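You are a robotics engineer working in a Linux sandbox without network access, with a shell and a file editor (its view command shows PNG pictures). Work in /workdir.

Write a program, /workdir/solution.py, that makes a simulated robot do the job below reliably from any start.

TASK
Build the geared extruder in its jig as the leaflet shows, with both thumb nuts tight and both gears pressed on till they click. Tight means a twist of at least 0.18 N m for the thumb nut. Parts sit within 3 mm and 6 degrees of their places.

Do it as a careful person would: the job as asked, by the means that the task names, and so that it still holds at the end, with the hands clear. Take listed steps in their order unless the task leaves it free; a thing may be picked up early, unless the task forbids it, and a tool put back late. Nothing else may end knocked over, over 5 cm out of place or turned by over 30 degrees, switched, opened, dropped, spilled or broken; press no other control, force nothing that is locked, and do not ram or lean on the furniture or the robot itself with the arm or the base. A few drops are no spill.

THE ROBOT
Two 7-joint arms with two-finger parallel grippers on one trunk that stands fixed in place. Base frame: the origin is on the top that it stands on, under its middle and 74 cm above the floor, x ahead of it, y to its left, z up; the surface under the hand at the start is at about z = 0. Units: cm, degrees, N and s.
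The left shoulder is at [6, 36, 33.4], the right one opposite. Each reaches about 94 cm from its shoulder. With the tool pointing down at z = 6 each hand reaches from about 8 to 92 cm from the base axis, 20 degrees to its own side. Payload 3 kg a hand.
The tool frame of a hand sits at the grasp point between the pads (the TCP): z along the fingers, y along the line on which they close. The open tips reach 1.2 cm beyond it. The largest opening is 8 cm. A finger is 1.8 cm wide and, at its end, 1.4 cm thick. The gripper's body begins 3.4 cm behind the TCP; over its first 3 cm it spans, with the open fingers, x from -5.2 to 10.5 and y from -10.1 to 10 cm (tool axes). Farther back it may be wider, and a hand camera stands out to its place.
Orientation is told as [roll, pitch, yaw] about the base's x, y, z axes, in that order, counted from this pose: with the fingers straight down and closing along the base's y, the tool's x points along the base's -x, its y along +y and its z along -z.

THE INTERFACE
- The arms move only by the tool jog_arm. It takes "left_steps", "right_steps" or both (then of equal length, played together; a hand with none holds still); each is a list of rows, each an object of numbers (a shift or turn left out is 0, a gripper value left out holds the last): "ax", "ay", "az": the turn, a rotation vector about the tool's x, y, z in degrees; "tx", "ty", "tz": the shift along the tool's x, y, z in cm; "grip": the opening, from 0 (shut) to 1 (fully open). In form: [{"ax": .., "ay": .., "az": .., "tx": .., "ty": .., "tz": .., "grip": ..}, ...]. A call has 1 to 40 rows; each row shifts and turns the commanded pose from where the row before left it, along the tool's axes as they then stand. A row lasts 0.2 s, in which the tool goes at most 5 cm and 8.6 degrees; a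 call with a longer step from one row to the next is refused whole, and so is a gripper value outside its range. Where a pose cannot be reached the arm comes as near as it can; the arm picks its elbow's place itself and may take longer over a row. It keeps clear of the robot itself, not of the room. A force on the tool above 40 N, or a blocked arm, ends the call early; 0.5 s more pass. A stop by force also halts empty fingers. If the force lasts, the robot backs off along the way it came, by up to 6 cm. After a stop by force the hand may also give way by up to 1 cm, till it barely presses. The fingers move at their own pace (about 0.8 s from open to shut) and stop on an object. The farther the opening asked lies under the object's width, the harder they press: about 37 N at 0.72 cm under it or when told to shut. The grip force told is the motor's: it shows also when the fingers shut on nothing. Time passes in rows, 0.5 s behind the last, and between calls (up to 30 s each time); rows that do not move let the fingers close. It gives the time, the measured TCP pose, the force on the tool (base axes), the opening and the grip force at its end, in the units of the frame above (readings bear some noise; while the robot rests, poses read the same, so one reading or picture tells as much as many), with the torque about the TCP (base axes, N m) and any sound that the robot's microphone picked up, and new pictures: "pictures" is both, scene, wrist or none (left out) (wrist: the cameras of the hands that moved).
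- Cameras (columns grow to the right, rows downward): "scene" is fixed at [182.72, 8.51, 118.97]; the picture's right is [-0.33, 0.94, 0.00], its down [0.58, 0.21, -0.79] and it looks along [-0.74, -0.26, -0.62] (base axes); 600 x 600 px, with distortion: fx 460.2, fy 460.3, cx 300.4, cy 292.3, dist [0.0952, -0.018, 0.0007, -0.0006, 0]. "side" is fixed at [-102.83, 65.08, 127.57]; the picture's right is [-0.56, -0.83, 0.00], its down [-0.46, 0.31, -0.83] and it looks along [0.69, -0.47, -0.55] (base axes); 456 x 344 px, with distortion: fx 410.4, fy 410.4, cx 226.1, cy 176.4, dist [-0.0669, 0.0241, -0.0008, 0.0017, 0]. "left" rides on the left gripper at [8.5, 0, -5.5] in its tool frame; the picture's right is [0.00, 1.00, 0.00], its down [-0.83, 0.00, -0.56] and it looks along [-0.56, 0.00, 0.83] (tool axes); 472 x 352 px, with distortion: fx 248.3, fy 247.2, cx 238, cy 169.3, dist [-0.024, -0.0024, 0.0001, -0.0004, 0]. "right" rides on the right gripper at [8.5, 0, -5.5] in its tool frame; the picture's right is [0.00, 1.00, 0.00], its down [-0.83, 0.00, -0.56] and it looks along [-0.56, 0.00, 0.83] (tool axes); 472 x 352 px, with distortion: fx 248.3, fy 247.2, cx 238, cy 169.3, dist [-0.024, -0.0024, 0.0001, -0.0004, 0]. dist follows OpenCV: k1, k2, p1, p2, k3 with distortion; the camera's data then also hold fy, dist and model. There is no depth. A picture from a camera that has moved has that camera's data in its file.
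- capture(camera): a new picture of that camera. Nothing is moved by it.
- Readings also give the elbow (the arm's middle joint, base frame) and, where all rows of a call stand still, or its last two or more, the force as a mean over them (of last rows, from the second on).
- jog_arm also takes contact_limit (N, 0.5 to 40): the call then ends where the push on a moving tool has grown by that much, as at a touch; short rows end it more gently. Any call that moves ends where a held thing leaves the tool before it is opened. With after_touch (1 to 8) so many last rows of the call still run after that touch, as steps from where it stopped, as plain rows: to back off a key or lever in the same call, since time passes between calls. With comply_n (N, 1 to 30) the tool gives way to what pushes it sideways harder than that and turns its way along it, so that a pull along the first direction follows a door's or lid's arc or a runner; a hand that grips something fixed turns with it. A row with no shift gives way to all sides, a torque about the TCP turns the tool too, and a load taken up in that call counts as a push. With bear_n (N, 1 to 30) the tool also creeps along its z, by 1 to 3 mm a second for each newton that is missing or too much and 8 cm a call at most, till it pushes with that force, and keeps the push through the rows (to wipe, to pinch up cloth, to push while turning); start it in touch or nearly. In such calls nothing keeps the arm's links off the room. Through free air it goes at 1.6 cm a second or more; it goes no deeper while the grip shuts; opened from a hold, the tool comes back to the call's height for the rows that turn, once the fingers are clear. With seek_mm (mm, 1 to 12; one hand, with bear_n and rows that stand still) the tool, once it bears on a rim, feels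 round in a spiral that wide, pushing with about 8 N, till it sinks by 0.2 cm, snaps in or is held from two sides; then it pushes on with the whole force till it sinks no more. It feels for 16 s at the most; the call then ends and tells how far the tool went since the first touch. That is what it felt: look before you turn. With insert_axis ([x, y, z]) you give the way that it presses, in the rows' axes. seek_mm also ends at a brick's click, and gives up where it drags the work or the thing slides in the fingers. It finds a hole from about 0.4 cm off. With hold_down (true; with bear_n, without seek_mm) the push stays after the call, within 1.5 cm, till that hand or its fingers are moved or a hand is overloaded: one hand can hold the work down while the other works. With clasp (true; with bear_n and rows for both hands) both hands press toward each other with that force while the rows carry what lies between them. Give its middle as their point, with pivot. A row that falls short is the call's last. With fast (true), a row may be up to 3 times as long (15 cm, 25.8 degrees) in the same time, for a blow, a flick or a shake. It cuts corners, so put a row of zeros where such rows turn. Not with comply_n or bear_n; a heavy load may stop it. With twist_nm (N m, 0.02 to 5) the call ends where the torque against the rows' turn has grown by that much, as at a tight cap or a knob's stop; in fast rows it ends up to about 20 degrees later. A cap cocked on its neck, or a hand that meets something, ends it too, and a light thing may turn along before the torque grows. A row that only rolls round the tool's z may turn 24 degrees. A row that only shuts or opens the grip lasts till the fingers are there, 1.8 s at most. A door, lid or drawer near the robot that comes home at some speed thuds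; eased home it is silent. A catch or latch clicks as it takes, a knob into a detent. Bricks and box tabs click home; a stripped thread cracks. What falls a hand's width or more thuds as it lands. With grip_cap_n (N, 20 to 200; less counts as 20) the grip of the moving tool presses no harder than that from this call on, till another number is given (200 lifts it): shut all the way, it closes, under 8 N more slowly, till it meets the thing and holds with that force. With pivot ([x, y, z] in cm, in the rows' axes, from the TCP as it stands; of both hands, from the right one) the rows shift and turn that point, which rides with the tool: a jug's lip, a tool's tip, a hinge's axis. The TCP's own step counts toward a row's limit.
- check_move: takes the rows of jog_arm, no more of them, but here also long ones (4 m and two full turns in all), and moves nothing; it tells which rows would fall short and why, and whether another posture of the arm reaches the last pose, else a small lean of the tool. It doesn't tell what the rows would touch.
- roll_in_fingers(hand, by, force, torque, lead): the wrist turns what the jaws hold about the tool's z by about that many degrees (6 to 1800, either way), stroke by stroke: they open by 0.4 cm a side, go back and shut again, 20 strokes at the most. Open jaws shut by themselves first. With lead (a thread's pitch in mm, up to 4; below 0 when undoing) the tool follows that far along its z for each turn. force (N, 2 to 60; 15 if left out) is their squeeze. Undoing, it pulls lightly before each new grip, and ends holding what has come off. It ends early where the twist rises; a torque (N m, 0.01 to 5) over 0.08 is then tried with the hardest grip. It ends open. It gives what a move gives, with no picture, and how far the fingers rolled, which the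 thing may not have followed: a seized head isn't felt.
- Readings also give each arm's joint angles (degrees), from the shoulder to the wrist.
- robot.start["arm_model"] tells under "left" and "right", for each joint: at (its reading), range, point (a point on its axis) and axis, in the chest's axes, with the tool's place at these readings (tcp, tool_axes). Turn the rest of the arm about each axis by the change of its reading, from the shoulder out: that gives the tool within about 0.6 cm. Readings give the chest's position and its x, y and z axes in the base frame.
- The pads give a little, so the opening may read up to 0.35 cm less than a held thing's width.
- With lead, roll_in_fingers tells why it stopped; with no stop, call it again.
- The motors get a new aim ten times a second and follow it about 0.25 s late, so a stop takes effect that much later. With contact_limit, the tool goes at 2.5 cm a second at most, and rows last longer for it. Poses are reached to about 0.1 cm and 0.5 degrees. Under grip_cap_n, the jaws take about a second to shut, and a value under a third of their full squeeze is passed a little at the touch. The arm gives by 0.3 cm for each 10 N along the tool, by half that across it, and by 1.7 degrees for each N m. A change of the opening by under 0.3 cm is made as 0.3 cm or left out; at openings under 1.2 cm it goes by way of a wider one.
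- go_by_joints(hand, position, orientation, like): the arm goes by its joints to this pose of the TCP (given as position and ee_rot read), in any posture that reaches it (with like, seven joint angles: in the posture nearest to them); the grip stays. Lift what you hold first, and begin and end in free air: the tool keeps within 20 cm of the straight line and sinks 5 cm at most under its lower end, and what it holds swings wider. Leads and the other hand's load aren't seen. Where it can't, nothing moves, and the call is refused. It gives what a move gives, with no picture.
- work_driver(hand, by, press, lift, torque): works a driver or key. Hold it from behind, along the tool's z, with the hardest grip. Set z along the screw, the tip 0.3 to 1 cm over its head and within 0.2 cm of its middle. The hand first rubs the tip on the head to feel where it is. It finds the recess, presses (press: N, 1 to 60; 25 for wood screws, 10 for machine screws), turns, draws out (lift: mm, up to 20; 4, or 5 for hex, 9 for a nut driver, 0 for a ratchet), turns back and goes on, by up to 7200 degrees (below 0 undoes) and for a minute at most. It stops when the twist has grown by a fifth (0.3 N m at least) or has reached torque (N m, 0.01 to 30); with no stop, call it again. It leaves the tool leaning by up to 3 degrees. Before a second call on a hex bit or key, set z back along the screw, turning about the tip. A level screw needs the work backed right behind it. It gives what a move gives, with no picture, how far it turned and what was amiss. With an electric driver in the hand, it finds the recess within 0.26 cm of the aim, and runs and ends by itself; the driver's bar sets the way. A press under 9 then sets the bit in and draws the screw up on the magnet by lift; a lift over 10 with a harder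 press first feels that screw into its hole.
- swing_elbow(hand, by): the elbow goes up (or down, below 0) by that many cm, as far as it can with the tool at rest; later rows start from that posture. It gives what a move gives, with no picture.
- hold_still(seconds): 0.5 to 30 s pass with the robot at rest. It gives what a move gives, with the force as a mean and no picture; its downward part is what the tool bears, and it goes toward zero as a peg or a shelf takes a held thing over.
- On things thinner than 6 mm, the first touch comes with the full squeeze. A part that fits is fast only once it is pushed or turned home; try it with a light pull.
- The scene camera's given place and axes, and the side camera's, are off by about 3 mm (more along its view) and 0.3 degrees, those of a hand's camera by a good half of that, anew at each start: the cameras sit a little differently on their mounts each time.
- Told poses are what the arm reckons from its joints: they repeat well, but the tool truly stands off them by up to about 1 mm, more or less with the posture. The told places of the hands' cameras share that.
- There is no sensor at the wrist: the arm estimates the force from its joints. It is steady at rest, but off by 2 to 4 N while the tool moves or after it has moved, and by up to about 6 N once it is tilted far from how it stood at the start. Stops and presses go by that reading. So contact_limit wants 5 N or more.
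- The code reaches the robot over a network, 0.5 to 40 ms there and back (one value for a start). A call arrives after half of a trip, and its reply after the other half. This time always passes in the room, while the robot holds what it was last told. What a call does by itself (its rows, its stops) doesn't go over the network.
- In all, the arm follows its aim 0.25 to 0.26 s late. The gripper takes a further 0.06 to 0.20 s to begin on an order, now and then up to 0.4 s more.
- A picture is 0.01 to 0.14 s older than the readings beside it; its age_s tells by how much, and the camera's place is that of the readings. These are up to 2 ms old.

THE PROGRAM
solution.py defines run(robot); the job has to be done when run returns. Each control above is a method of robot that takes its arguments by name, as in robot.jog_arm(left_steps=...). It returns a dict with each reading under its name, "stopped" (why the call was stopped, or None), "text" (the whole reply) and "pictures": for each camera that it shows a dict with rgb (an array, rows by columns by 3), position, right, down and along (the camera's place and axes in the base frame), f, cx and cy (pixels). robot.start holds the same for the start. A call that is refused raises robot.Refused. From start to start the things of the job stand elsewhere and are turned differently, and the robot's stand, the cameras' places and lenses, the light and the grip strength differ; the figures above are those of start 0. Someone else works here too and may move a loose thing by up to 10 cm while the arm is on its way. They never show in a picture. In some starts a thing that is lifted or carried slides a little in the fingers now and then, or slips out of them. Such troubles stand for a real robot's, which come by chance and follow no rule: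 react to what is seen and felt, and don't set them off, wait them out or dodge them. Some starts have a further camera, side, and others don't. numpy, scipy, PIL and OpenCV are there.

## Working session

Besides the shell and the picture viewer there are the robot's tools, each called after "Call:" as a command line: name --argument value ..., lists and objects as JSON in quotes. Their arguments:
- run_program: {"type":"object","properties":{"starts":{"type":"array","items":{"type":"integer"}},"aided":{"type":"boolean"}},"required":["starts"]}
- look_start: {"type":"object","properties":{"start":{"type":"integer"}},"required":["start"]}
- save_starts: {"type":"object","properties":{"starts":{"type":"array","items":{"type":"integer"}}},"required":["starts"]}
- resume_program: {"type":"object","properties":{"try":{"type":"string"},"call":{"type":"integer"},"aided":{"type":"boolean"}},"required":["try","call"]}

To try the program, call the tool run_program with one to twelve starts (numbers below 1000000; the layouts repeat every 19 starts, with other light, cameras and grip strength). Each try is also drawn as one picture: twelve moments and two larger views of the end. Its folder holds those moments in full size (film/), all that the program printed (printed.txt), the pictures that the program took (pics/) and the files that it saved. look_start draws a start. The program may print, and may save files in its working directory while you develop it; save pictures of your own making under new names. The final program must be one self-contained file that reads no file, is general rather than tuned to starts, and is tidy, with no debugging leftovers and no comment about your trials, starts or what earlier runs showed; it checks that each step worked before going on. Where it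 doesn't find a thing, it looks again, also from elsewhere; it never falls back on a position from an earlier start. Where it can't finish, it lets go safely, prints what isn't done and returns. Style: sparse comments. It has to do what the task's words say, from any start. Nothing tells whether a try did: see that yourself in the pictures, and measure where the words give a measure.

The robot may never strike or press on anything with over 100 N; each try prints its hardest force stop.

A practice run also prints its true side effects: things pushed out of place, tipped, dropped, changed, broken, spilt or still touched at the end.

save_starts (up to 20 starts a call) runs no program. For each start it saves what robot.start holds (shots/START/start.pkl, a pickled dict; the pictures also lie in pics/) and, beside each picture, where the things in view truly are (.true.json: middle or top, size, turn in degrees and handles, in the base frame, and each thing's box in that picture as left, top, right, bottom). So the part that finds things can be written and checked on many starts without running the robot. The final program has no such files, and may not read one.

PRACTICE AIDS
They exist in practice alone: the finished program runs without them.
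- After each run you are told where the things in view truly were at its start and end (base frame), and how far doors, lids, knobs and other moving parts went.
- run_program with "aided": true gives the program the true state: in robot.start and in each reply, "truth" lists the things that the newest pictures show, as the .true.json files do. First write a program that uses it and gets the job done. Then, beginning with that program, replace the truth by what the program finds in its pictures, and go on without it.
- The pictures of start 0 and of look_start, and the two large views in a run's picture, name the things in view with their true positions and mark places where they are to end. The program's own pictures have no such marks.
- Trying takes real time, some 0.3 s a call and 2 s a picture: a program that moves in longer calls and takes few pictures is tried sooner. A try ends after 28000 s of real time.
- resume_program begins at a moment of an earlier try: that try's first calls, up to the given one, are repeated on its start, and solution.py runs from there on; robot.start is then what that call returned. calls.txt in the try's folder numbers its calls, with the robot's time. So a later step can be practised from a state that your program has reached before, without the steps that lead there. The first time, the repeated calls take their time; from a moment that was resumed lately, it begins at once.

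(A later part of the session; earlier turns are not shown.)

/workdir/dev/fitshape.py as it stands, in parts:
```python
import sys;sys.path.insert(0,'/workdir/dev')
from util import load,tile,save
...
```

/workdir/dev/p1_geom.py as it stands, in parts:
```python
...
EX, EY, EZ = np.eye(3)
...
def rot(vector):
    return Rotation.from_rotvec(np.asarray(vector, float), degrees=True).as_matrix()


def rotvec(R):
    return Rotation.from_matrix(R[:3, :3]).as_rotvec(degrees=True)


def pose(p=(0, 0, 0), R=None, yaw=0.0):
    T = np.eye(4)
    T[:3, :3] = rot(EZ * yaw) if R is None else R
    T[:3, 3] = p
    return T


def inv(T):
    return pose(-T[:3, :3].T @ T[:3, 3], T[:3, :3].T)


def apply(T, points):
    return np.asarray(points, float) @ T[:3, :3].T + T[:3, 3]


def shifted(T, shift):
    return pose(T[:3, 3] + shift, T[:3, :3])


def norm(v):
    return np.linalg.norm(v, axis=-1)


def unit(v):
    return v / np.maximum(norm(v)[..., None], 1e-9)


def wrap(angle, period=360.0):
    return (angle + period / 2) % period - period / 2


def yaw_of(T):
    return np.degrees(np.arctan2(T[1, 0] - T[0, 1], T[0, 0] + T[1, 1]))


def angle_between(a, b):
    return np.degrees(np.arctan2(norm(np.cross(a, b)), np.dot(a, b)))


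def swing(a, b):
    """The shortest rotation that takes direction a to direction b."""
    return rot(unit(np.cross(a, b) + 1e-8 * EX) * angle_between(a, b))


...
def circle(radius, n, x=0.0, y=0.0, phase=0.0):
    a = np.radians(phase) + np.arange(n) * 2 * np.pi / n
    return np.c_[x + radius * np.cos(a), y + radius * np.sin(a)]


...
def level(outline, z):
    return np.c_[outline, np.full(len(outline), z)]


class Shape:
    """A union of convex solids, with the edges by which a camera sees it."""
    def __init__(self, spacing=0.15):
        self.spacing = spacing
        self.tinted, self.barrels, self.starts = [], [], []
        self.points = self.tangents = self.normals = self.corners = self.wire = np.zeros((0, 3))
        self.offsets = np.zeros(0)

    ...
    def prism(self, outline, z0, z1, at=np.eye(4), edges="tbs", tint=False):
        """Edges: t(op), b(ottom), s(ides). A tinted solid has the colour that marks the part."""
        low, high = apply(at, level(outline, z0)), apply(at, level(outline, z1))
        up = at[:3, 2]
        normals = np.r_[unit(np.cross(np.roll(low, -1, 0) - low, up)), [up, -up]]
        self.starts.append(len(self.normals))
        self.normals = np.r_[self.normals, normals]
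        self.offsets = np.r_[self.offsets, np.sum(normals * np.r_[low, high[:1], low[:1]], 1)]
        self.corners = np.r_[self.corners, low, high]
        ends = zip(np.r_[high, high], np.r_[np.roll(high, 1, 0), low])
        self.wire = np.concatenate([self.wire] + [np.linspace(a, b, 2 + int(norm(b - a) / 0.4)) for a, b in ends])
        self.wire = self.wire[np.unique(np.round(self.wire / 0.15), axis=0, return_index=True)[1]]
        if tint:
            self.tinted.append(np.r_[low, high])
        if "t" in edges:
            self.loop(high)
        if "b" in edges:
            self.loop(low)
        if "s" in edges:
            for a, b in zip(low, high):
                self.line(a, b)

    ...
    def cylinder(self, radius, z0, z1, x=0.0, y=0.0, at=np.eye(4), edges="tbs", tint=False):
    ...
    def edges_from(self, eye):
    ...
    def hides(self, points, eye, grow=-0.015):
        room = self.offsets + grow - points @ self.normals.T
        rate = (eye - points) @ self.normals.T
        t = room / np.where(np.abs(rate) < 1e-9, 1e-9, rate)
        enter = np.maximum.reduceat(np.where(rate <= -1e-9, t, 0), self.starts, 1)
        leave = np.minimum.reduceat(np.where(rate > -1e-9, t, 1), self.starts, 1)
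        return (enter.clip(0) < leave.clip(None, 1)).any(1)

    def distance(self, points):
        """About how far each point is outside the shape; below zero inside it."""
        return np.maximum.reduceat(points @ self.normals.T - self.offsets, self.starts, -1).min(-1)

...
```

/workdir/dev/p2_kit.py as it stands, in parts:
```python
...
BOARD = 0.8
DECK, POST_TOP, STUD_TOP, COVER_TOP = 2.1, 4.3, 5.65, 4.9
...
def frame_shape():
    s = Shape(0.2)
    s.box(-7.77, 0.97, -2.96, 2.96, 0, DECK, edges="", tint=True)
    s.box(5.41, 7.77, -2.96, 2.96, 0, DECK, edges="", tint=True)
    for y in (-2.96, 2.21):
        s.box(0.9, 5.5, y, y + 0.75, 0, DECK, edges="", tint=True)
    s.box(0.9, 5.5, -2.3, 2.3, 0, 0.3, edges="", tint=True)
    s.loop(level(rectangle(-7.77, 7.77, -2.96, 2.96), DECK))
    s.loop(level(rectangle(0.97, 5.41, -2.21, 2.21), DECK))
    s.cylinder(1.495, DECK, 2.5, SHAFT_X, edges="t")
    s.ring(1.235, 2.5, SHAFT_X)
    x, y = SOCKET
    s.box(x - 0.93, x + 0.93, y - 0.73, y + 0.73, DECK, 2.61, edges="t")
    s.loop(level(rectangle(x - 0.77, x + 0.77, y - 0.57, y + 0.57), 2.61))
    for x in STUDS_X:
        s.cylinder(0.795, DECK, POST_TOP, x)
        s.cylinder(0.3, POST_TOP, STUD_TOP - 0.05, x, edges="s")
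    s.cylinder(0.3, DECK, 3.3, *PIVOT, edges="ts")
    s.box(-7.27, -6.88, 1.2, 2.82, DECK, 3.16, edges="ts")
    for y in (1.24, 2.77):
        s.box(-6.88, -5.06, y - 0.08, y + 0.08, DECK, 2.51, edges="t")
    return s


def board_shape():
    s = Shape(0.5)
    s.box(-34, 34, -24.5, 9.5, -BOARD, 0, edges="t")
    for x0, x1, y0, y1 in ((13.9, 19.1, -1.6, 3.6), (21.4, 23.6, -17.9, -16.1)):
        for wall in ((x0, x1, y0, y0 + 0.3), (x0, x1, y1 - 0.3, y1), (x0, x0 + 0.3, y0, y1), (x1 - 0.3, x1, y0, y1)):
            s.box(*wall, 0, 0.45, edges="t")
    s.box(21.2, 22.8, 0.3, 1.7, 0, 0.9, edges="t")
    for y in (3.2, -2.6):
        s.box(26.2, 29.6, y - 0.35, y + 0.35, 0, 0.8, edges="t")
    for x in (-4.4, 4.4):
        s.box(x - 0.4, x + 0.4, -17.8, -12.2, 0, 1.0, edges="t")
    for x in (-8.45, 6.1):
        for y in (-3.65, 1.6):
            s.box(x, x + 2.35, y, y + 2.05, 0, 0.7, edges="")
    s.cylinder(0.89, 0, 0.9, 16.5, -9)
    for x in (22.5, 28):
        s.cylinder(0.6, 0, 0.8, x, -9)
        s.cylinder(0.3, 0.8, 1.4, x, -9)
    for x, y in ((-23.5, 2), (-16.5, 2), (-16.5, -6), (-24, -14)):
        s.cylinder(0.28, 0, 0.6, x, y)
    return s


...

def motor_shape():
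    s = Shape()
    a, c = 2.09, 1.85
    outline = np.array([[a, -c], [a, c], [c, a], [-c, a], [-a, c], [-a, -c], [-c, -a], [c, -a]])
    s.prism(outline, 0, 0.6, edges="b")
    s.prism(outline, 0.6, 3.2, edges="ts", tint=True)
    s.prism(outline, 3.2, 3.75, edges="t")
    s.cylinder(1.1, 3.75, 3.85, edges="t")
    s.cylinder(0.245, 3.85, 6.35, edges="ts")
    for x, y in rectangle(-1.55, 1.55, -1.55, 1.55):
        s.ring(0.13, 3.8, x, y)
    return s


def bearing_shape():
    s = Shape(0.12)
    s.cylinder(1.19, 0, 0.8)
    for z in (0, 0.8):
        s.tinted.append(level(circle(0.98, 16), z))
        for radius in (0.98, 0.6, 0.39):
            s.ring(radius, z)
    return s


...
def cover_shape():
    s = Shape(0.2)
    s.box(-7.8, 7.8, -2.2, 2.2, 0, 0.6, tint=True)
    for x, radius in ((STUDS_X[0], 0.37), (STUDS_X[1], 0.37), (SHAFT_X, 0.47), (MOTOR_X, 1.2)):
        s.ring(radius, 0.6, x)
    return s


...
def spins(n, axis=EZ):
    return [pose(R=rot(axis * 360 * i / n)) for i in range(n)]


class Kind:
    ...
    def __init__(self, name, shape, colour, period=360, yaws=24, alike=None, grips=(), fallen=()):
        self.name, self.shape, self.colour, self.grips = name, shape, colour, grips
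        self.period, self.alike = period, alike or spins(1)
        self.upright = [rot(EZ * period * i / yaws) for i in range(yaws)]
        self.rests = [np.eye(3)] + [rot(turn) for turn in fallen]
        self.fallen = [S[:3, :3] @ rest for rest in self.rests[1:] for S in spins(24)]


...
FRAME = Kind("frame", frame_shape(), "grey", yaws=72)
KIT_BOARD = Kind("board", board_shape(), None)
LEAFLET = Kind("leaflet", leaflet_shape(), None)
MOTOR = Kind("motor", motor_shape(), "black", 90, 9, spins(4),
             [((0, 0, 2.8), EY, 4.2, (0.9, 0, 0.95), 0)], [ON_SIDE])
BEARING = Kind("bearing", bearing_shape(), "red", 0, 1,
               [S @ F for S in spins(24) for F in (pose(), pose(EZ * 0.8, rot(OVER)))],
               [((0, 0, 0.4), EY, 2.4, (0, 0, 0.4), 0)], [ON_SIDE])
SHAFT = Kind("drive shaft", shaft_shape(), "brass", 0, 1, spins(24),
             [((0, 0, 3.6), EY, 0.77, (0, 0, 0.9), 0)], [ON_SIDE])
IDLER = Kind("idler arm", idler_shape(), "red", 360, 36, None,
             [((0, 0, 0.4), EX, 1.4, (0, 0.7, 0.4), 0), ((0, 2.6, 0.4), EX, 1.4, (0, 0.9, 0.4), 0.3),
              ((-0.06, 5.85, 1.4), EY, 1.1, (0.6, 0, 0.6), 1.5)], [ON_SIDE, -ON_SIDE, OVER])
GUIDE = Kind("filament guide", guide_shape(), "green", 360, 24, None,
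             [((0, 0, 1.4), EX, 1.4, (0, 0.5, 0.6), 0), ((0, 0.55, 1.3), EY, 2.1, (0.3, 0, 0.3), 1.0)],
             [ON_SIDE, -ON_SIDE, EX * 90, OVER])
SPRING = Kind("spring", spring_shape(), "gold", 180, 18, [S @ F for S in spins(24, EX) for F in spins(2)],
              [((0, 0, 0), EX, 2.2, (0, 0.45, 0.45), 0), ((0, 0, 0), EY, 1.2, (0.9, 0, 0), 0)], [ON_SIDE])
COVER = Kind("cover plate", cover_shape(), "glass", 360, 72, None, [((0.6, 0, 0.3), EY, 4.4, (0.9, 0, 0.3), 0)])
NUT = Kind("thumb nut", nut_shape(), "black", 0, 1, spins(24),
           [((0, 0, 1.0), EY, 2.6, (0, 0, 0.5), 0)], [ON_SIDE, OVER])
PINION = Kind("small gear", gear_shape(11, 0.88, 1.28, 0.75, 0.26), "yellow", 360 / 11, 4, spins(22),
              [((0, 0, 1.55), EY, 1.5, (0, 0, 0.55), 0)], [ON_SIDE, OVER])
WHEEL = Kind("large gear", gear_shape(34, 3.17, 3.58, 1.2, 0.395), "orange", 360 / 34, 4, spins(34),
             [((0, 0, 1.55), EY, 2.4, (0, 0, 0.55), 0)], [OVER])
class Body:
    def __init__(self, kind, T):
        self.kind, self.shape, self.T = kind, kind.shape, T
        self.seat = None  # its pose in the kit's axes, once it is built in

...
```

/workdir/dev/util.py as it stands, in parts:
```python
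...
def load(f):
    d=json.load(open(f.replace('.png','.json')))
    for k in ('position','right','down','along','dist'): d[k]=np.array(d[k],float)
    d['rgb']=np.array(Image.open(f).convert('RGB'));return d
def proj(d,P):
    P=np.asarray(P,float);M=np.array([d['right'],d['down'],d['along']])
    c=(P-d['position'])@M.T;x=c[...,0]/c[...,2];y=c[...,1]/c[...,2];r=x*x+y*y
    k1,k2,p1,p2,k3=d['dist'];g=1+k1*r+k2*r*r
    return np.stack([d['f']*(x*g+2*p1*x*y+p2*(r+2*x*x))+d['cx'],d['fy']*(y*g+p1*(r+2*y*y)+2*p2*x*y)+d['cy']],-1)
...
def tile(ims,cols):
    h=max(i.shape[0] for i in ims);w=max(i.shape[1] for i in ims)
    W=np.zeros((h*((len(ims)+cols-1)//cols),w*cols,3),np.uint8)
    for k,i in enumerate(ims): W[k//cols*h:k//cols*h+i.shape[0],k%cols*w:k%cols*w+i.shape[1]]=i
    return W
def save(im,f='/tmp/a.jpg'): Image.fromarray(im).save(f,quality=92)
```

```bash
cd /workdir
cat > /tmp/o.py <<'E'
import sys,pickle;sys.path.insert(0,'dev')
from util import *
from collections import defaultdict
st=defaultdict(list);ims=[]
for s in (3,4,5,7,8,9,11,13,15,16):
    L=pickle.load(open(f'runs/005_start{s}/log.pkl','rb'));ws=[]
    for tag,p,_,_,tr in L:
        im=cv2.GaussianBlur(p['rgb'].astype(np.float32),(0,0),.6);r,g,b=im.transpose(2,0,1)+1
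        m=(r>1.05*g)&(r<1.7*g)&(b<.8*g)&(b>.4*g)&(g>50);w=np.median(im[m],0);ws.append(w.round().astype(int).tolist())
        im=im*np.array([190,150,97])/w
        if tag!='survey':continue
        tr=tr['things'] if isinstance(tr,dict) else tr
        for t in tr+[dict(name='table',centre=[p['position'][0]+5,21,0])]:
            c=np.array(t['centre'])+{'large gear':[2,0,0],'sealed bearing':[.8,0,.4],'drive shaft':[0,0,-1.1],'cover plate':[0,1,0],'extruder frame':[-4,0,-.7]}.get(t['name'],[0,0,0])
            u=proj(p,c).round().astype(int)
            if 5<u[0]<467 and 5<u[1]<230: st[t['name']].append(np.median(im[u[1]-1:u[1]+2,u[0]-1:u[0]+2].reshape(-1,3),0))
        if len(ws)==2: ims.append(np.clip(im,0,255).astype(np.uint8)[:300,40:440])
    print(s,ws[0],ws[1],ws[3],ws[6],ws[8])
for k,v in st.items():
    v=np.array(v)+4;print(k,len(v),'R/G',np.percentile(v[:,0]/v[:,1],[5,50,95]).round(2),'B/G',np.percentile(v[:,2]/v[:,1],[5,50,95]).round(2),'G',np.percentile(v[:,1],[5,50,95]).round())
save(tile(ims[:8],4))
E
python3 /tmp/o.py
```

```text
3 [151, 111, 83] [144, 106, 79] [135, 99, 73] [127, 93, 70] [139, 101, 74]
4 [180, 145, 95] [172, 138, 91] [181, 145, 96] [165, 132, 90] [166, 132, 87]
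5 [153, 125, 87] [154, 126, 88] [150, 121, 84] [145, 118, 84] [146, 118, 82]
7 [189, 152, 103] [187, 150, 103] [176, 142, 96] [170, 136, 94] [176, 141, 95]
8 [188, 151, 102] [174, 139, 94] [177, 141, 95] [148, 118, 81] [163, 129, 86]
9 [164, 121, 78] [156, 115, 74] [154, 113, 73] [144, 106, 69] [150, 109, 71]
11 [211, 165, 113] [184, 144, 98] [177, 138, 93] [176, 138, 94] [162, 127, 86]
13 [148, 115, 73] [138, 106, 67] [150, 116, 73] [140, 108, 69] [146, 111, 71]
15 [171, 142, 97] [178, 149, 102] [166, 138, 93] [168, 140, 98] [160, 132, 89]
16 [164, 133, 90] [149, 121, 82] [142, 114, 76] [136, 110, 75] [135, 109, 72]
extruder motor 11 R/G [1.01 1.02 1.04] B/G [0.93 0.94 0.95] G [136. 181. 212.]
sealed bearing 21 R/G [1.22 1.86 2.1 ] B/G [0.78 0.9  0.92] G [ 85.  95. 150.]
drive shaft 20 R/G [1.09 1.27 1.34] B/G [0.47 0.62 0.85] G [ 87.  97. 127.]
idler arm 9 R/G [2.13 2.52 3.51] B/G [0.86 0.88 0.9 ] G [46. 72. 85.]
table 40 R/G [0.99 1.01 1.02] B/G [0.9  0.91 0.92] G [147. 164. 173.]
idler spring 16 R/G [1.26 1.3  1.32] B/G [0.32 0.38 0.44] G [ 87.  99. 113.]
filament guide 13 R/G [0.53 0.72 1.21] B/G [0.35 0.46 0.64] G [ 76. 144. 166.]
cover plate 20 R/G [1.08 1.11 1.12] B/G [0.77 0.78 0.79] G [121. 127. 133.]
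extruder frame 19 R/G [0.99 1.01 1.02] B/G [0.96 0.97 0.98] G [134. 139. 149.]
extruder kit board 20 R/G [1.24 1.25 1.26] B/G [0.64 0.66 0.67] G [157. 161. 169.]
small gear 13 R/G [1.12 1.25 1.37] B/G [0.16 0.27 0.62] G [ 85. 167. 187.]
thumb nut 29 R/G [1.03 1.08 1.22] B/G [0.83 0.92 0.99] G [17. 52. 96.]
large gear 15 R/G [1.19 2.01 2.28] B/G [0.44 0.62 0.8 ] G [ 83. 105. 153.]
```

View /tmp/a.jpg

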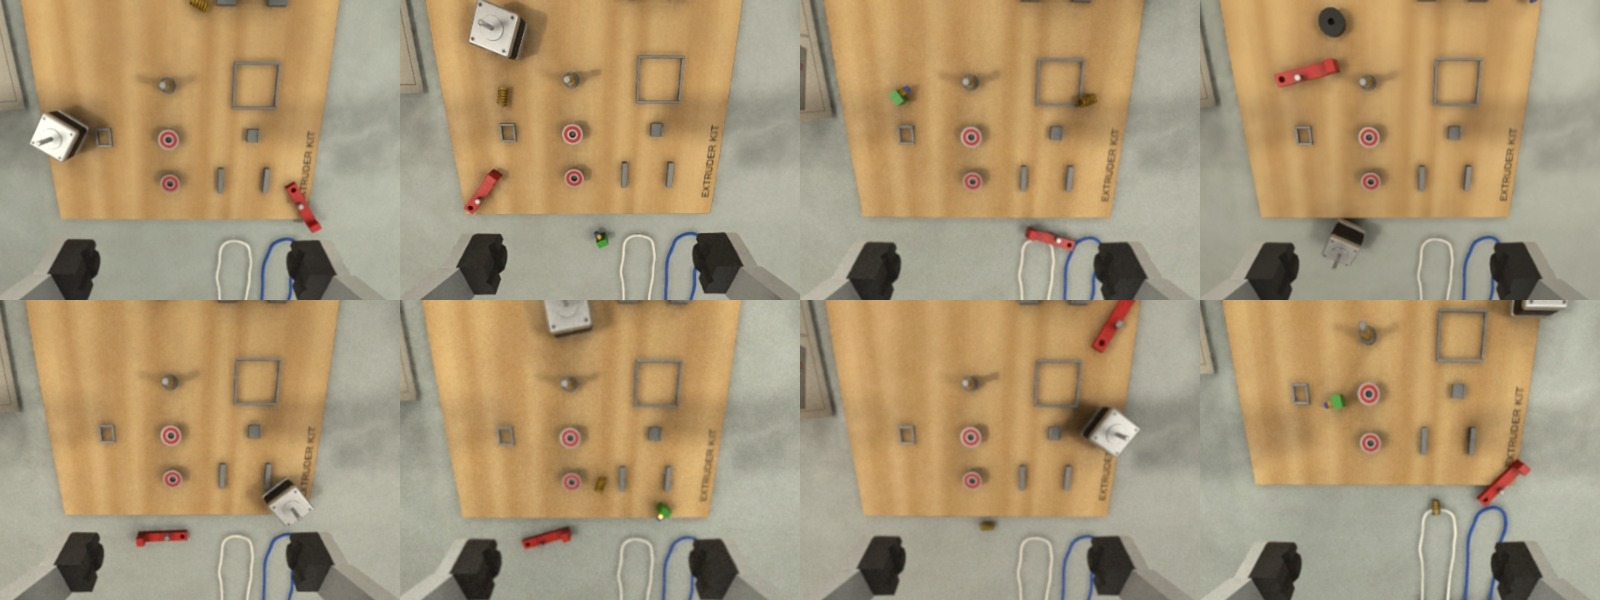

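```bash
cd /workdir; python3 - <<'E'
s=open('dev/p1_geom.py').read()
s=s.replace("self.tinted, self.barrels, self.starts = [], [], []","self.solids, self.tinted, self.barrels, self.starts = [], [], [], []")
s=s.replace('''        self.starts.append(len(self.normals))
        self.normals = np.r_[self.normals, normals]
        self.offsets = np.r_[self.offsets, np.sum(normals * np.r_[low, high[:1], low[:1]], 1)]
''','''        offsets = np.sum(normals * np.r_[low, high[:1], low[:1]], 1)
        self.solids.append((normals, offsets, np.r_[low, high]))
        self.tinted.append(tint)
        self.starts.append(len(self.normals))
        self.normals, self.offsets = np.r_[self.normals, normals], np.r_[self.offsets, offsets]
''')
s=s.replace('''        if tint:
            self.tinted.append(np.r_[low, high])
''','')
s=s.replace('''    def distance(self''','''    def cast(self, eye, rays, solid=None):
        """How far along each ray each solid (or the given one) is met; infinite where it is missed."""
        normals, offsets, starts = (self.normals, self.offsets, self.starts) if solid is None else (*solid[:2], [0])
        rate = rays @ normals.T
        t = (offsets - normals @ eye) / np.where(np.abs(rate) < 1e-9, 1e-9, rate)
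        enter = np.maximum.reduceat(np.where(rate <= -1e-9, t, 0), starts, -1)
        leave = np.minimum.reduceat(np.where(rate > -1e-9, t, np.inf), starts, -1)
        return np.where((enter < leave) & (enter > 0), enter, np.inf)

    def distance(self''')
open('dev/p1_geom.py','w').write(s)
s=open('dev/p2_kit.py').read()
s=s.replace('''    for z in (0, 0.8):
        s.tinted.append(level(circle(0.98, 16), z))
''','''    s.cylinder(0.98, -0.004, 0.804, edges="", tint=True)
    s.cylinder(0.6, -0.008, 0.808, edges="")
    for z in (0, 0.8):
''')
s=s.replace('''def motor_shape''','''def hand_shape(gap):
    """The fingers and the palm, in the tool's axes."""
    s = Shape()
    for turn in spins(2):
        at = turn @ pose(EY * gap / 2, np.c_[EY, EZ, EX])
        s.box(0, 1.5, -0.55, 1.2, -0.9, 0.9, at=at, edges="")
        s.prism(np.array([[0.8, -3.4], [2.7, -3.4], [2.7, -2], [1.5, -0.2], [0.5, -0.5]]), -1.05, 1.05, at, "")
    return s


def motor_shape''').replace("The fingers and the palm, in","The fingers, in").replace("hand_shape","finger_shape")
s=s.replace('''    def __init__(self, kind, T):
        self.kind, self.shape, self.T = kind, kind.shape, T
''','''    def __init__(self, kind, T, shape=None):
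        self.kind, self.shape, self.T = kind, shape or kind.shape, T
''')
open('dev/p2_kit.py','w').write(s)
E
cat > dev/p3_vision.py <<'E'

# ---------------------------------------------------------------- vision

WOOD = np.array([190.0, 150.0, 97.0], np.float32)
BINS = 8


def ramp(x, zero, one):
    return np.clip((x - zero) / (one - zero), 0, 1)


def wood_colour(rgb):
    image = cv2.blur(rgb, (3, 3)).astype(np.float32)
    r, g, b = image.transpose(2, 0, 1)
    wood = (r > 1.08 * g) & (r < 1.7 * g) & (b < 0.85 * g) & (b > 0.4 * g) & (r > 1.5 * b) & (g > 0.7 * np.median(g))
    return np.median(image[wood], 0) if wood.mean() > 0.03 else None


class View:
    """A wrist picture, white-balanced on the board's wood."""

    def __init__(self, picture, tool, gap, mount, wood):
        u, _, vt = np.linalg.svd(np.c_[picture["right"], picture["down"], picture["along"]])
        self.told = pose(picture["position"], u @ vt)
        self.T = self.told @ mount
        self.tool, self.fingers = tool, Body(None, tool, finger_shape(gap))
        self.focal = np.array([picture["f"], picture.get("fy", picture["f"])])
        self.centre = np.array([picture["cx"], picture["cy"]])
        self.lens = np.asarray(picture.get("dist", np.zeros(5)), float)
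        self.image = cv2.GaussianBlur(picture["rgb"].astype(np.float32) * (WOOD / wood), (0, 0), 0.65)
        self.size = np.array(self.image.shape[1::-1])
        gx, gy = (cv2.Scharr(self.image, -1, *d) / 16 for d in ((1, 0), (0, 1)))
        self.noise = float(np.median(norm(gx)))
        slopes = np.array([norm(gx * x + gy * y) for x, y in circle(1, 2 * BINS)[:BINS].tolist()])
        excess = (slopes - np.roll(slopes, BINS // 2, 0) - self.noise).clip(0)
        self.edges = excess / (excess + 10)

    def _distort(self, xy):
        k1, k2, p1, p2, k3 = self.lens
        x, y = xy[..., 0], xy[..., 1]
        r = x * x + y * y
        g = 1 + r * (k1 + r * (k2 + r * k3))
        return np.stack([x * g + 2 * p1 * x * y + p2 * (r + 2 * x * x), y * g + p1 * (r + 2 * y * y) + 2 * p2 * x * y], -1)

    def project(self, points):
        c = (points - self.T[:3, 3]) @ self.T[:3, :3]
        return self._distort((c[..., :2] / c[..., 2:].clip(0.5)).clip(-1.8, 1.8)) * self.focal + self.centre

    def depth(self, points):
        return (points - self.T[:3, 3]) @ self.T[:3, 2]

    def rays(self, pixels):
        seen = xy = (pixels - self.centre) / self.focal
        for _ in range(3):
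            xy = xy + seen - self._distort(xy)
        return xy @ self.T[:3, :2].T + self.T[:3, 2]

    def on_level(self, pixel, z):
        ray = self.rays(pixel)
        return self.T[:3, 3] + ray * (z - self.T[2, 3]) / min(ray[2], -0.05)

    def shows(self, pixels, margin=4):
        return ((pixels >= margin) & (pixels < self.size - 1 - margin)).all(-1)

    def at(self, image, pixels):
        x, y = np.moveaxis(np.rint(pixels).astype(int).clip(0, self.size - 1), -1, 0)
        return image[y, x]

    def tint(self, colour):
        """How much each pixel has the colour, from 0 to 1."""
        r, g, b = self.image.transpose(2, 0, 1) + 4
        warm, blue = r / g, b / g
        if colour == "red":
            return ramp(warm, 1.35, 1.65) * ramp(blue, 0.6, 0.72)
        if colour == "orange":
            return ramp(warm, 1.45, 1.75) * ramp(blue, 0.9, 0.78)
        if colour == "green":
            return ramp(warm, 0.98, 0.82) * ramp(blue, 1.05, 0.9)
        if colour == "black":
            return ramp(r, 135, 100) * np.maximum(ramp(blue, 0.66, 0.78), ramp(r, 70, 50)) * ramp(blue, 1.5, 1.3)
        if colour == "grey":
            return ramp(blue, 0.69, 0.76) * ramp(warm, 1.23, 1.16)
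        yellow = ramp(blue, 0.58, 0.46) * ramp(warm, 0.9, 1.05) * ramp(warm, 1.95, 1.7)
        return cv2.morphologyEx(yellow, cv2.MORPH_CLOSE, disc(3)) if colour == "coil" else yellow

    def depth_map(self, bodies, box=None):
        """The depth at which the fingers or the bodies block each pixel."""
        box = np.array([[0, 0], self.size]) if box is None else box
        nearest = np.full(self.size[::-1], 1e3, np.float32)
        for body in [self.fingers] + list(bodies):
            eye = apply(inv(body.T), self.T[:3, 3])
            for solid in body.shape.solids:
                corners = apply(body.T, solid[2])
                pixels = self.project(corners) if self.depth(corners).min() > 0.5 else box
                x0, y0 = np.maximum(pixels.min(0) - 3, box[0]).astype(int)
                x1, y1 = np.minimum(pixels.max(0) + 4, box[1]).astype(int)
                if x0 < x1 and y0 < y1:
                    rays = self.rays(np.stack(np.meshgrid(np.arange(x0, x1), np.arange(y0, y1)), -1))
                    hit = body.shape.cast(eye, rays @ body.T[:3, :3], solid)[..., 0]
                    nearest[y0:y1, x0:x1] = np.minimum(nearest[y0:y1, x0:x1], hit)
        return cv2.erode(nearest, disc(2))

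    def blobs(self, colour, z, least, most, known=()):
        """Where patches of the colour, of an area in this range, lie at height z."""
        mask = (self.tint(colour) > 0.5) & (cv2.erode(self.depth_map(known), disc(4)) > 999)
        _, _, stats, centres = cv2.connectedComponentsWithStats(mask.astype(np.uint8))
        found = []
        for count, centre in zip(stats[1:, 4], centres[1:]):
            if count >= 12:
                p = self.on_level(centre, z)
                if least < count * (self.depth(p) / self.focal[0]) ** 2 < most:
                    found.append(p)
        return found

    def nearest_edges(self, image, pixels, normals, reach):
        """The offset to the likeliest edge along each normal, and the trust in it."""
        steps = np.arange(-reach - 1, reach + 1.01, 0.5)
        profile = 0
        for side in (-1, 0, 1):
            grid = (pixels + side * normals[:, ::-1] * [1, -1])[:, None] + steps[:, None] * normals[:, None]
            profile = profile + np.atleast_3d(cv2.remap(image, grid.astype(np.float32), None, cv2.INTER_CUBIC)) / 3
        slope = norm(profile[:, 2:] - profile[:, :-2])
        steps, inner = steps[2:-2], slope[:, 1:-1]
        peak = (inner >= slope[:, 2:]) & (inner > slope[:, :-2])
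        best = (peak * inner / (inner + 30) * np.exp(-0.5 * (steps / (0.7 * reach)) ** 2)).argmax(1)
        rows = np.arange(len(best))
        before, top, after = (slope[rows, best + i] for i in range(3))
        offset = steps[best] + 0.25 * ((before - after) / np.minimum(before - 2 * top + after, -1e-6)).clip(-1, 1)
        return offset, peak[rows, best] * ramp(top, 1.5 * self.noise + 1, 1.5 * self.noise + 9)


def disc(radius):
    return cv2.getStructuringElement(cv2.MORPH_ELLIPSE, (2 * radius + 1,) * 2)


def lattice(reach, step):
    axes = [np.arange(-round(r / step), round(r / step) + 1) * step for r in reach]
    return np.stack(np.meshgrid(*axes), -1).reshape(-1, 3)


def thinned(array, most):
    return array[::len(array) // most + 1]


class Sight:
    """One kind of part near one place in one view, behind whatever else is known to be there."""

    def __init__(self, view, kind, place, others, slack=2.0):
        self.view, self.kind, self.shape = view, kind, kind.shape
        radius = 1.5 * (kind.shape.radius() + slack) * view.focal[0] / max(view.depth(place), 3)
        box = (view.project(place) + [[-radius], [radius]]).clip(0, view.size)
        self.blocked = view.depth_map(others, box)
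        self.tint = view.tint(kind.colour) if any(kind.shape.tinted) else None

    def _clear(self, pixels, depth):
        return self.view.shows(pixels) & (0.98 * depth < self.view.at(self.blocked, pixels))

    def edges(self, T, most=2000):
        """The edge points in sight, their pixels and their normals in the picture."""
        eye = apply(inv(T), self.view.T[:3, 3])
        points, tangents = (thinned(a, most) for a in self.shape.edges_from(eye))
        world = apply(T, points)
        pixels = self.view.project(world)
        along = self.view.project(apply(T, points + 0.01 * tangents)) - pixels
        normals = unit(along)[:, ::-1] * [1, -1]
        seen = self._clear(pixels, self.view.depth(world)) & ~self.shape.hides(points, eye)
        if self.kind.colour == "coil":
            rays = self.view.rays(np.stack([pixels + normals, pixels - normals])) @ T[:3, :3]
            seen &= np.isinf(self.shape.cast(eye, rays).min(-1)).any(0)
        return world[seen], pixels[seen], normals[seen]

    def _patches(self, T):
        """Pixels that should have the part's colour, and pixels round it that should not."""
        corners = self.view.project(apply(T, self.shape.corners))
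        step = max(1.0, np.sqrt(np.prod(np.ptp(corners, axis=0) + 1)) / 22)
        low, high = corners.min(0) - 2 * step, corners.max(0) + 3 * step
        pixels = np.stack(np.meshgrid(*(np.arange(a, b, step) for a, b in zip(low, high))), -1)
        hits = self.shape.cast(apply(inv(T), self.view.T[:3, 3]), self.view.rays(pixels) @ T[:3, :3])
        depth = hits.min(-1)
        solid = np.isfinite(depth)
        inside = solid & np.array(self.shape.tinted)[hits.argmin(-1)]
        around = (cv2.dilate(inside.astype(np.uint8), disc(2)) > 0) & ~inside
        clear = self._clear(pixels, np.where(solid, depth, self.view.depth(apply(T, self.shape.corners)).min()))
        return pixels[inside & clear], pixels[around & clear]

    def scores(self, T, shifts=np.zeros((1, 3))):
        """How well the picture bears out the pose under each shift (0 to 1), and the weight of that."""
        view = self.view
        _, pixels, normals = self.edges(T, 300)
        if len(pixels) < 12:
            return np.zeros(len(shifts)), 0.0
        middle = apply(T, self.shape.middle())
        moves = np.rint(view.project(middle + shifts) - view.project(middle))
        _, first, back = np.unique(moves @ [1, 4096], return_index=True, return_inverse=True)
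        moves = moves[first][:, None]
        bins = np.rint(np.arctan2(normals[:, 1], normals[:, 0]) * BINS / np.pi).astype(int) % BINS
        x, y = np.moveaxis(np.rint(pixels + moves).astype(int).clip(0, view.size - 1), -1, 0)
        score = view.edges[bins, y, x].mean(1)
        if self.tint is not None:
            inside, around = self._patches(T)
            if min(len(inside), len(around)) > 3:
                means = [view.at(self.tint, thinned(p, 120) + moves).mean(1) for p in (inside, around)]
                share = 0.45 * min(1.0, len(inside) / 60)
                score = (1 - share) * score + share * (means[0] - means[1])
        return score[back], len(pixels)


def match(sights, T, shifts=np.zeros((1, 3))):
    """The best of the shifted poses, with its score."""
    scores, weights = zip(*(s.scores(T, shifts) for s in sights))
    total = np.dot(weights, scores) / (sum(weights) + 5) - 0.002 * norm(shifts)
    return total.max(), shifted(T, shifts[total.argmax()])


def turned(shape, T, R):
    """The pose with the same middle and the orientation R."""
    return pose(apply(T, shape.middle()) - R @ shape.middle(), R)


def climb(sights, T, axes, free, turns=(16, 8, 4)):
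    """Improves a pose by turns about the axes and by shifts along the free directions."""
    shape = sights[0].shape
    for turn in turns:
        step = 0.04 + 0.008 * turn
        shifts = lattice([4 * step * (i < len(free)) for i in range(3)], step)[:, :len(free)] @ np.array(free)
        for _ in range(5):
            options = [np.eye(3)] + [rot(axis * turn * side) for axis in axes for side in (1, -1)]
            results = [match(sights, turned(shape, T, R @ T[:3, :3]), shifts) for R in options]
            best = int(np.argmax([r[0] - 0.003 * (i > 0) for i, r in enumerate(results)]))
            score, T = results[best]
            if best == 0:
                break
    return score, T


def edge_equations(sight, T, reach):
    """Offsets of the picture's edges from the model's, their weights and their change with a shift of each point."""
    view = sight.view
    world, pixels, normals = sight.edges(T)
    if len(world) < 8:
        return np.zeros((0, 3)), np.zeros(0), np.zeros(0), np.zeros((0, 3))
    image = cv2.GaussianBlur(sight.tint, (0, 0), 1) * 100 if sight.kind.colour == "coil" else view.image
    offset, trust = view.nearest_edges(image, pixels, normals, reach)
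    slope = np.stack([np.sum((view.project(world + 1e-3 * e) - pixels) * normals, 1) for e in np.eye(3)], 1) / 1e-3
    return world, offset, trust / (1 + (offset / (0.4 * reach)) ** 2) ** 2, slope


def refine(sights, T, prior=None, spread=(1, 1, 1, 10, 10, 10), axes=np.eye(3), reaches=(3, 3, 2, 2, 1.5, 1.5)):
    """Fits a pose to the edges, drawn to a prior with this spread along and about the axes.

    The arm's small errors are allowed for in all views but the last, which the result agrees with."""
    shape = sights[0].shape
    prior = T if prior is None else prior
    drift = np.zeros((len(sights), 3))
    stiffness = 1 / np.r_[spread, np.full(drift.size - 3, 0.03), np.full(3, 0.003)] ** 2
    for reach in reaches:
        middle = apply(T, shape.middle())
        away = np.r_[(middle - apply(prior, shape.middle())) @ axes, rotvec(T @ inv(prior)) @ axes, drift.ravel()]
        H, b = np.diag(stiffness), -stiffness * away
        for i, sight in enumerate(sights):
            world, offset, weight, slope = edge_equations(sight, shifted(T, drift[i]), reach)
            J = np.zeros((len(world), len(b)))
            J[:, :6] = np.c_[slope @ axes, np.radians(np.cross(world - middle, slope)) @ axes]
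            J[:, 6 + 3 * i:9 + 3 * i] = slope
            H += J.T @ (J * weight[:, None])
            b += J.T @ (weight * offset)
        step = np.linalg.solve(H, b)
        T = shifted(turned(shape, T, rot(axes @ step[3:6]) @ T[:3, :3]), axes @ step[:3])
        drift += step[6:].reshape(-1, 3)
    return T


def calibrate(views, T, mount):
    """Fits the camera's place on its mount together with the frame's pose, from views all round it."""
    sights = [Sight(view, FRAME, T[:3, 3], []) for view in views]
    stiffness = 1 / np.r_[[1, 1, 1, 0.05, 0.05, 5], [0.3] * 3, [0.3] * 3, [0.02] * 3 * len(views)] ** 2
    total = np.zeros(len(stiffness))
    for reach in (7, 6, 5, 4, 3, 3, 2, 2, 1.5, 1.5):
        total[:6] = 0, 0, 0, *rotvec(swing(EZ, T[:3, 2]))
        H, b = np.diag(stiffness), -stiffness * total
        for i, sight in enumerate(sights):
            camera = sight.view.T = sight.view.told @ mount
            own = slice(12 + 3 * i, 15 + 3 * i)
            world, offset, weight, slope = edge_equations(sight, shifted(T, total[own]), reach)
            J = np.zeros((len(world), len(b)))
            J[:, :6] = np.c_[slope, np.radians(np.cross(world - T[:3, 3], slope))]
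            J[:, 6:9] = -slope @ camera[:3, :3]
            J[:, 9:12] = -np.radians(np.cross(world - camera[:3, 3], slope)) @ camera[:3, :3]
            J[:, own] = slope
            H += J.T @ (J * weight[:, None])
            b += J.T @ (weight * offset)
        step = np.linalg.solve(H, b)
        total += step
        T = pose(T[:3, 3] + step[:3], rot(step[3:6]) @ T[:3, :3])
        mount = mount @ pose(step[6:9], rot(step[9:12]))
    return T, mount

E
cat > dev/p4_world.py <<'E'

# ---------------------------------------------------------------- what is where

WANTED = (WHEEL, IDLER, GUIDE, BEARING, BEARING, SHAFT, PINION, SPRING, COVER, MOTOR, NUT, NUT)
HOLDERS = {BEARING: [(22.5, -9, 0.8), (28, -9, 0.8)], SHAFT: [(16.5, -9, 0.18)], COVER: [(0, -15, 1.0)]}
PATCHES = {WHEEL: (8, 70), IDLER: (2.5, 20), GUIDE: (0.5, 6), BEARING: (0.5, 4), SHAFT: (0.3, 2.5), PINION: (1.5, 9),
           SPRING: (0.6, 5), COVER: (15, 120), MOTOR: (0.5, 35), NUT: (1.5, 14)}
SURE = 0.42


def find_frame(view):
    """The frame's pose and the score for it: it is the large grey thing on the wood."""
    best = 0.0, None
    for place in view.blobs("grey", BOARD + DECK, 50, 220):
        sights = [Sight(view, FRAME, place, [])]
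        shifts = lattice((3.5, 3.5, 0), 0.25)
        tries = [match(sights, pose([*place[:2], BOARD], R), shifts) for R in FRAME.upright]
        for _, T in sorted(tries, key=lambda t: -t[0])[:4]:
            best = max(best, climb(sights, T, [EZ], [EX, EY], (2, 1)), key=lambda t: t[0])
    return best


class World:
    def __init__(self, kit):
        self.frame, self.board = Body(FRAME, kit), Body(KIT_BOARD, kit)
        self.leaflet = Body(LEAFLET, kit @ pose((0, -27, -0.4)))
        self.parts = []

    def bodies(self, *but):
        return [b for b in [self.frame, self.board, self.leaflet] + self.parts if b not in but]

    def move_kit(self, T):
        self.frame.T = T
        for part in self.parts:
            if part.seat is not None:
                part.T = T @ part.seat

    def beyond_board(self, place):
        x, y, _ = apply(inv(self.board.T), place)
        return max(abs(x) - 34, abs(y + 7.5) - 17)

    def ground(self, place):
        return self.board.T[2, 3] - BOARD * (self.beyond_board(place) > 0)

    def resting(self, kind, place, R):
        """The part with its middle over this place, lying on what is there."""
        T = pose(place - R @ kind.shape.middle(), R)
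        return shifted(T, EZ * (self.ground(place) - apply(T, kind.shape.corners)[:, 2].min()))

    def sights(self, views, kind, place, *but):
        showing = [v for v in views if v.shows(v.project(place)) and v.depth(place) > 3]
        return [Sight(v, kind, place, self.bodies(*but)) for v in showing]

    def fit_furniture(self, views):
        sights = [Sight(v, KIT_BOARD, self.board.middle(), [self.frame]) for v in views]
        self.board.T = refine(sights, self.board.T, spread=(0.3, 0.3, 0.02, 0.01, 0.01, 1), reaches=(4, 3, 2, 2))
        sights = [Sight(v, LEAFLET, self.leaflet.middle(), []) for v in views]
        for reach, step in ((8, 0.4), (2, 0.2)):
            shifts = lattice((reach, reach / 2, 0), step) @ self.board.T[:3, :3].T
            tries = [match(sights, self.leaflet.T @ pose(yaw=a), shifts) for a in np.arange(-4, 4.1) * reach / 8]
            self.leaflet.T = max(tries, key=lambda t: t[0])[1]
        self.leaflet.T = refine(sights, self.leaflet.T, spread=(3, 3, 0.02, 0.02, 0.02, 3), reaches=(9, 7, 5, 4, 3, 2))

    def seeds(self, kind, views):
        known = [b for b in self.bodies(self.board) if b.kind is not COVER]
        places = []
        for view in views:
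            for place in view.blobs(kind.colour, self.board.T[2, 3] + 0.9, *PATCHES[kind], known):
                if self.beyond_board(place) < 22 and all(norm(place - p) > 1 for p in places):
                    places.append(place)
        return places

    def spot(self, kind, views, fallen=False):
        """The likeliest pose of a part of this kind that is not yet known, with its score."""
        best = 0.0, None
        taken = [p.middle() for p in self.parts if p.kind is kind]
        for holder in HOLDERS.get(kind, ()):
            T = self.board.T @ pose(holder)
            place = apply(T, kind.shape.middle())
            sights = self.sights(views, kind, place)
            if sights and all(norm(place - p) > 2 for p in taken):
                best = max(best, match(sights, T, lattice((0.3, 0.3, 0), 0.06)), key=lambda t: t[0])
        if best[0] > kind.sure:
            return best
        reach = 3.0 if kind is MOTOR else 0.8 + 0.25 * kind.shape.radius()
        for place in self.seeds(kind, views):
            sights = self.sights(sorted(views, key=lambda v: norm(v.project(place) - v.centre))[:3], kind, place)
            shifts = lattice((reach, reach, 0.45 * (len(sights) > 1)), 0.15)
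            tries = [match(sights, self.resting(kind, place, R), shifts) for R in kind.upright + kind.fallen * fallen]
            for score, T in sorted(tries, key=lambda t: -t[0])[:2]:
                if score > 0.6 * max(best[0], kind.sure):
                    found = climb(sights, T, [EX, EY, EZ], [EX, EY, EZ][:1 + min(len(sights), 2)], (14, 7))
                    if all(norm(apply(found[1], kind.shape.middle()) - p) > 2 for p in taken):
                        best = max(best, found, key=lambda t: t[0])
        return best

E
sed -i 's/spring_shape(), "gold"/spring_shape(), "coil"/; s/shaft_shape(), "brass"/shaft_shape(), "yellow"/; s/cover_shape(), "glass"/cover_shape(), "grey"/; s/s.box(-7.8, 7.8, -2.2, 2.2, 0, 0.6, tint=True)/s.box(-7.8, 7.8, -2.2, 2.2, 0, 0.6)/; s/, edges="", tint=True)$/, edges="", tint=True)/' dev/p2_kit.py
python3 - <<'E'
s=open('/workdir/dev/p2_kit.py').read()
a,b=s.split("def board_shape")
a=a.replace(', tint=True','')
b=b.replace("        self.period, self.alike","        self.sure = 0.3\n        self.period, self.alike")
open('/workdir/dev/p2_kit.py','w').write(a+"def board_shape"+b)
E
cat > dev/tv.py <<'E'
import sys,pickle,time,os;sys.path.insert(0,'/workdir/dev')
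os.environ['OPENBLAS_NUM_THREADS']='1'
from util import tile,save
for f in ('p1_geom','p2_kit','p3_vision','p4_world'): exec(compile(open(f'/workdir/dev/{f}.py').read(),f,'exec'))
NM={'motor':'extruder motor','bearing':'sealed bearing','spring':'idler spring'}
def overlay(v,bodies,sc=2):
    im=cv2.resize(v.image.clip(0,255).astype(np.uint8),None,fx=sc,fy=sc,interpolation=cv2.INTER_CUBIC)
    for b in bodies:
        for p in Sight(v,b.kind,b.middle(),[o for o in bodies if o is not b],50).edges(b.T)[1]:
            x,y=np.rint((p+.5)*sc-.5).astype(int);im[y,x]=(0,255,255) 
    return im
if __name__=='__main__':
  for s in sys.argv[1:]:
    L=pickle.load(open(f'runs/005_start{s}/log.pkl','rb'));t0=time.time()
    wood=wood_colour(L[0][1]['rgb']);V=[View(p,pose(P,R),8,np.eye(4),wood) for _,p,P,R,_ in L]
    tr={(t['name'],tuple(t['centre'])):t for l in L for t in (l[4]['things'] if isinstance(l[4],dict) else l[4])}
    sc,T=find_frame(V[0]);T2,m=calibrate(V[5:],T,np.eye(4))
    print('START',s,'frame %.2f'%sc,T[:3,3].round(2),T2[:3,3].round(2),round(yaw_of(T2),2),'mount',m[:3,3].round(2),rotvec(m).round(2),'t %.1f'%(time.time()-t0),'noise %.1f'%V[0].noise)
    for v in V: v.T=v.told@m
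    W=World(T2);W.fit_furniture(V[:5]);lt=[t for t in tr.values() if 'leaflet' in t['name']][0];out=[f"leaflet {(W.leaflet.T[:3,3]-lt['centre']).round(1)[:2]} {wrap(yaw_of(W.leaflet.T)+180-lt['yaw']):.0f}"]
    for k in WANTED:
        sc,T=W.spot(k,V[1:5])
        if T is None: out.append(k.name+' NONE');continue
        b=Body(k,T);W.parts.append(b)
        t=min((t for t in tr.values() if t['name']==NM.get(k.name,k.name)),key=lambda t:norm(b.middle()-t['centre']))
        out.append(f"{k.name.split()[0]} {sc:.2f} e{norm(b.middle()-t['centre']):.1f}"+(f" y{wrap(yaw_of(T)+180-t['yaw'],k.period):.0f}" if k.period>40 else '')+(f" t{angle_between(EZ,T[:3,2]):.0f}/{t['tilt']}" if t['tilt'] or T[2,2]<.999 else ''))
    print('  ','; '.join(out),'t %.1f'%(time.time()-t0))
  save(tile([overlay(v,W.bodies()) for v in V[1:5]],2),'/tmp/a.png')
E
python3 dev/tv.py 3 5 7 15
```

```text
START 3 frame 0.52 [47.91  5.72  0.8 ] [47.78  5.92  0.68] -0.37 mount [ 0.07 -0.07  0.07] [ 0.07  0.08 -0.04] t 1.6 noise 3.8Traceback (most recent call last):
  File "/workdir/dev/tv.py", line 22, in <module>
    sc,T=W.spot(k,V[1:5])
         ~~~~~~^^^^^^^^^^
  File "p4_world", line 89, in spot
  File "p3_vision", line 210, in match
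ValueError: not enough values to unpack (expected 2, got 0)
```

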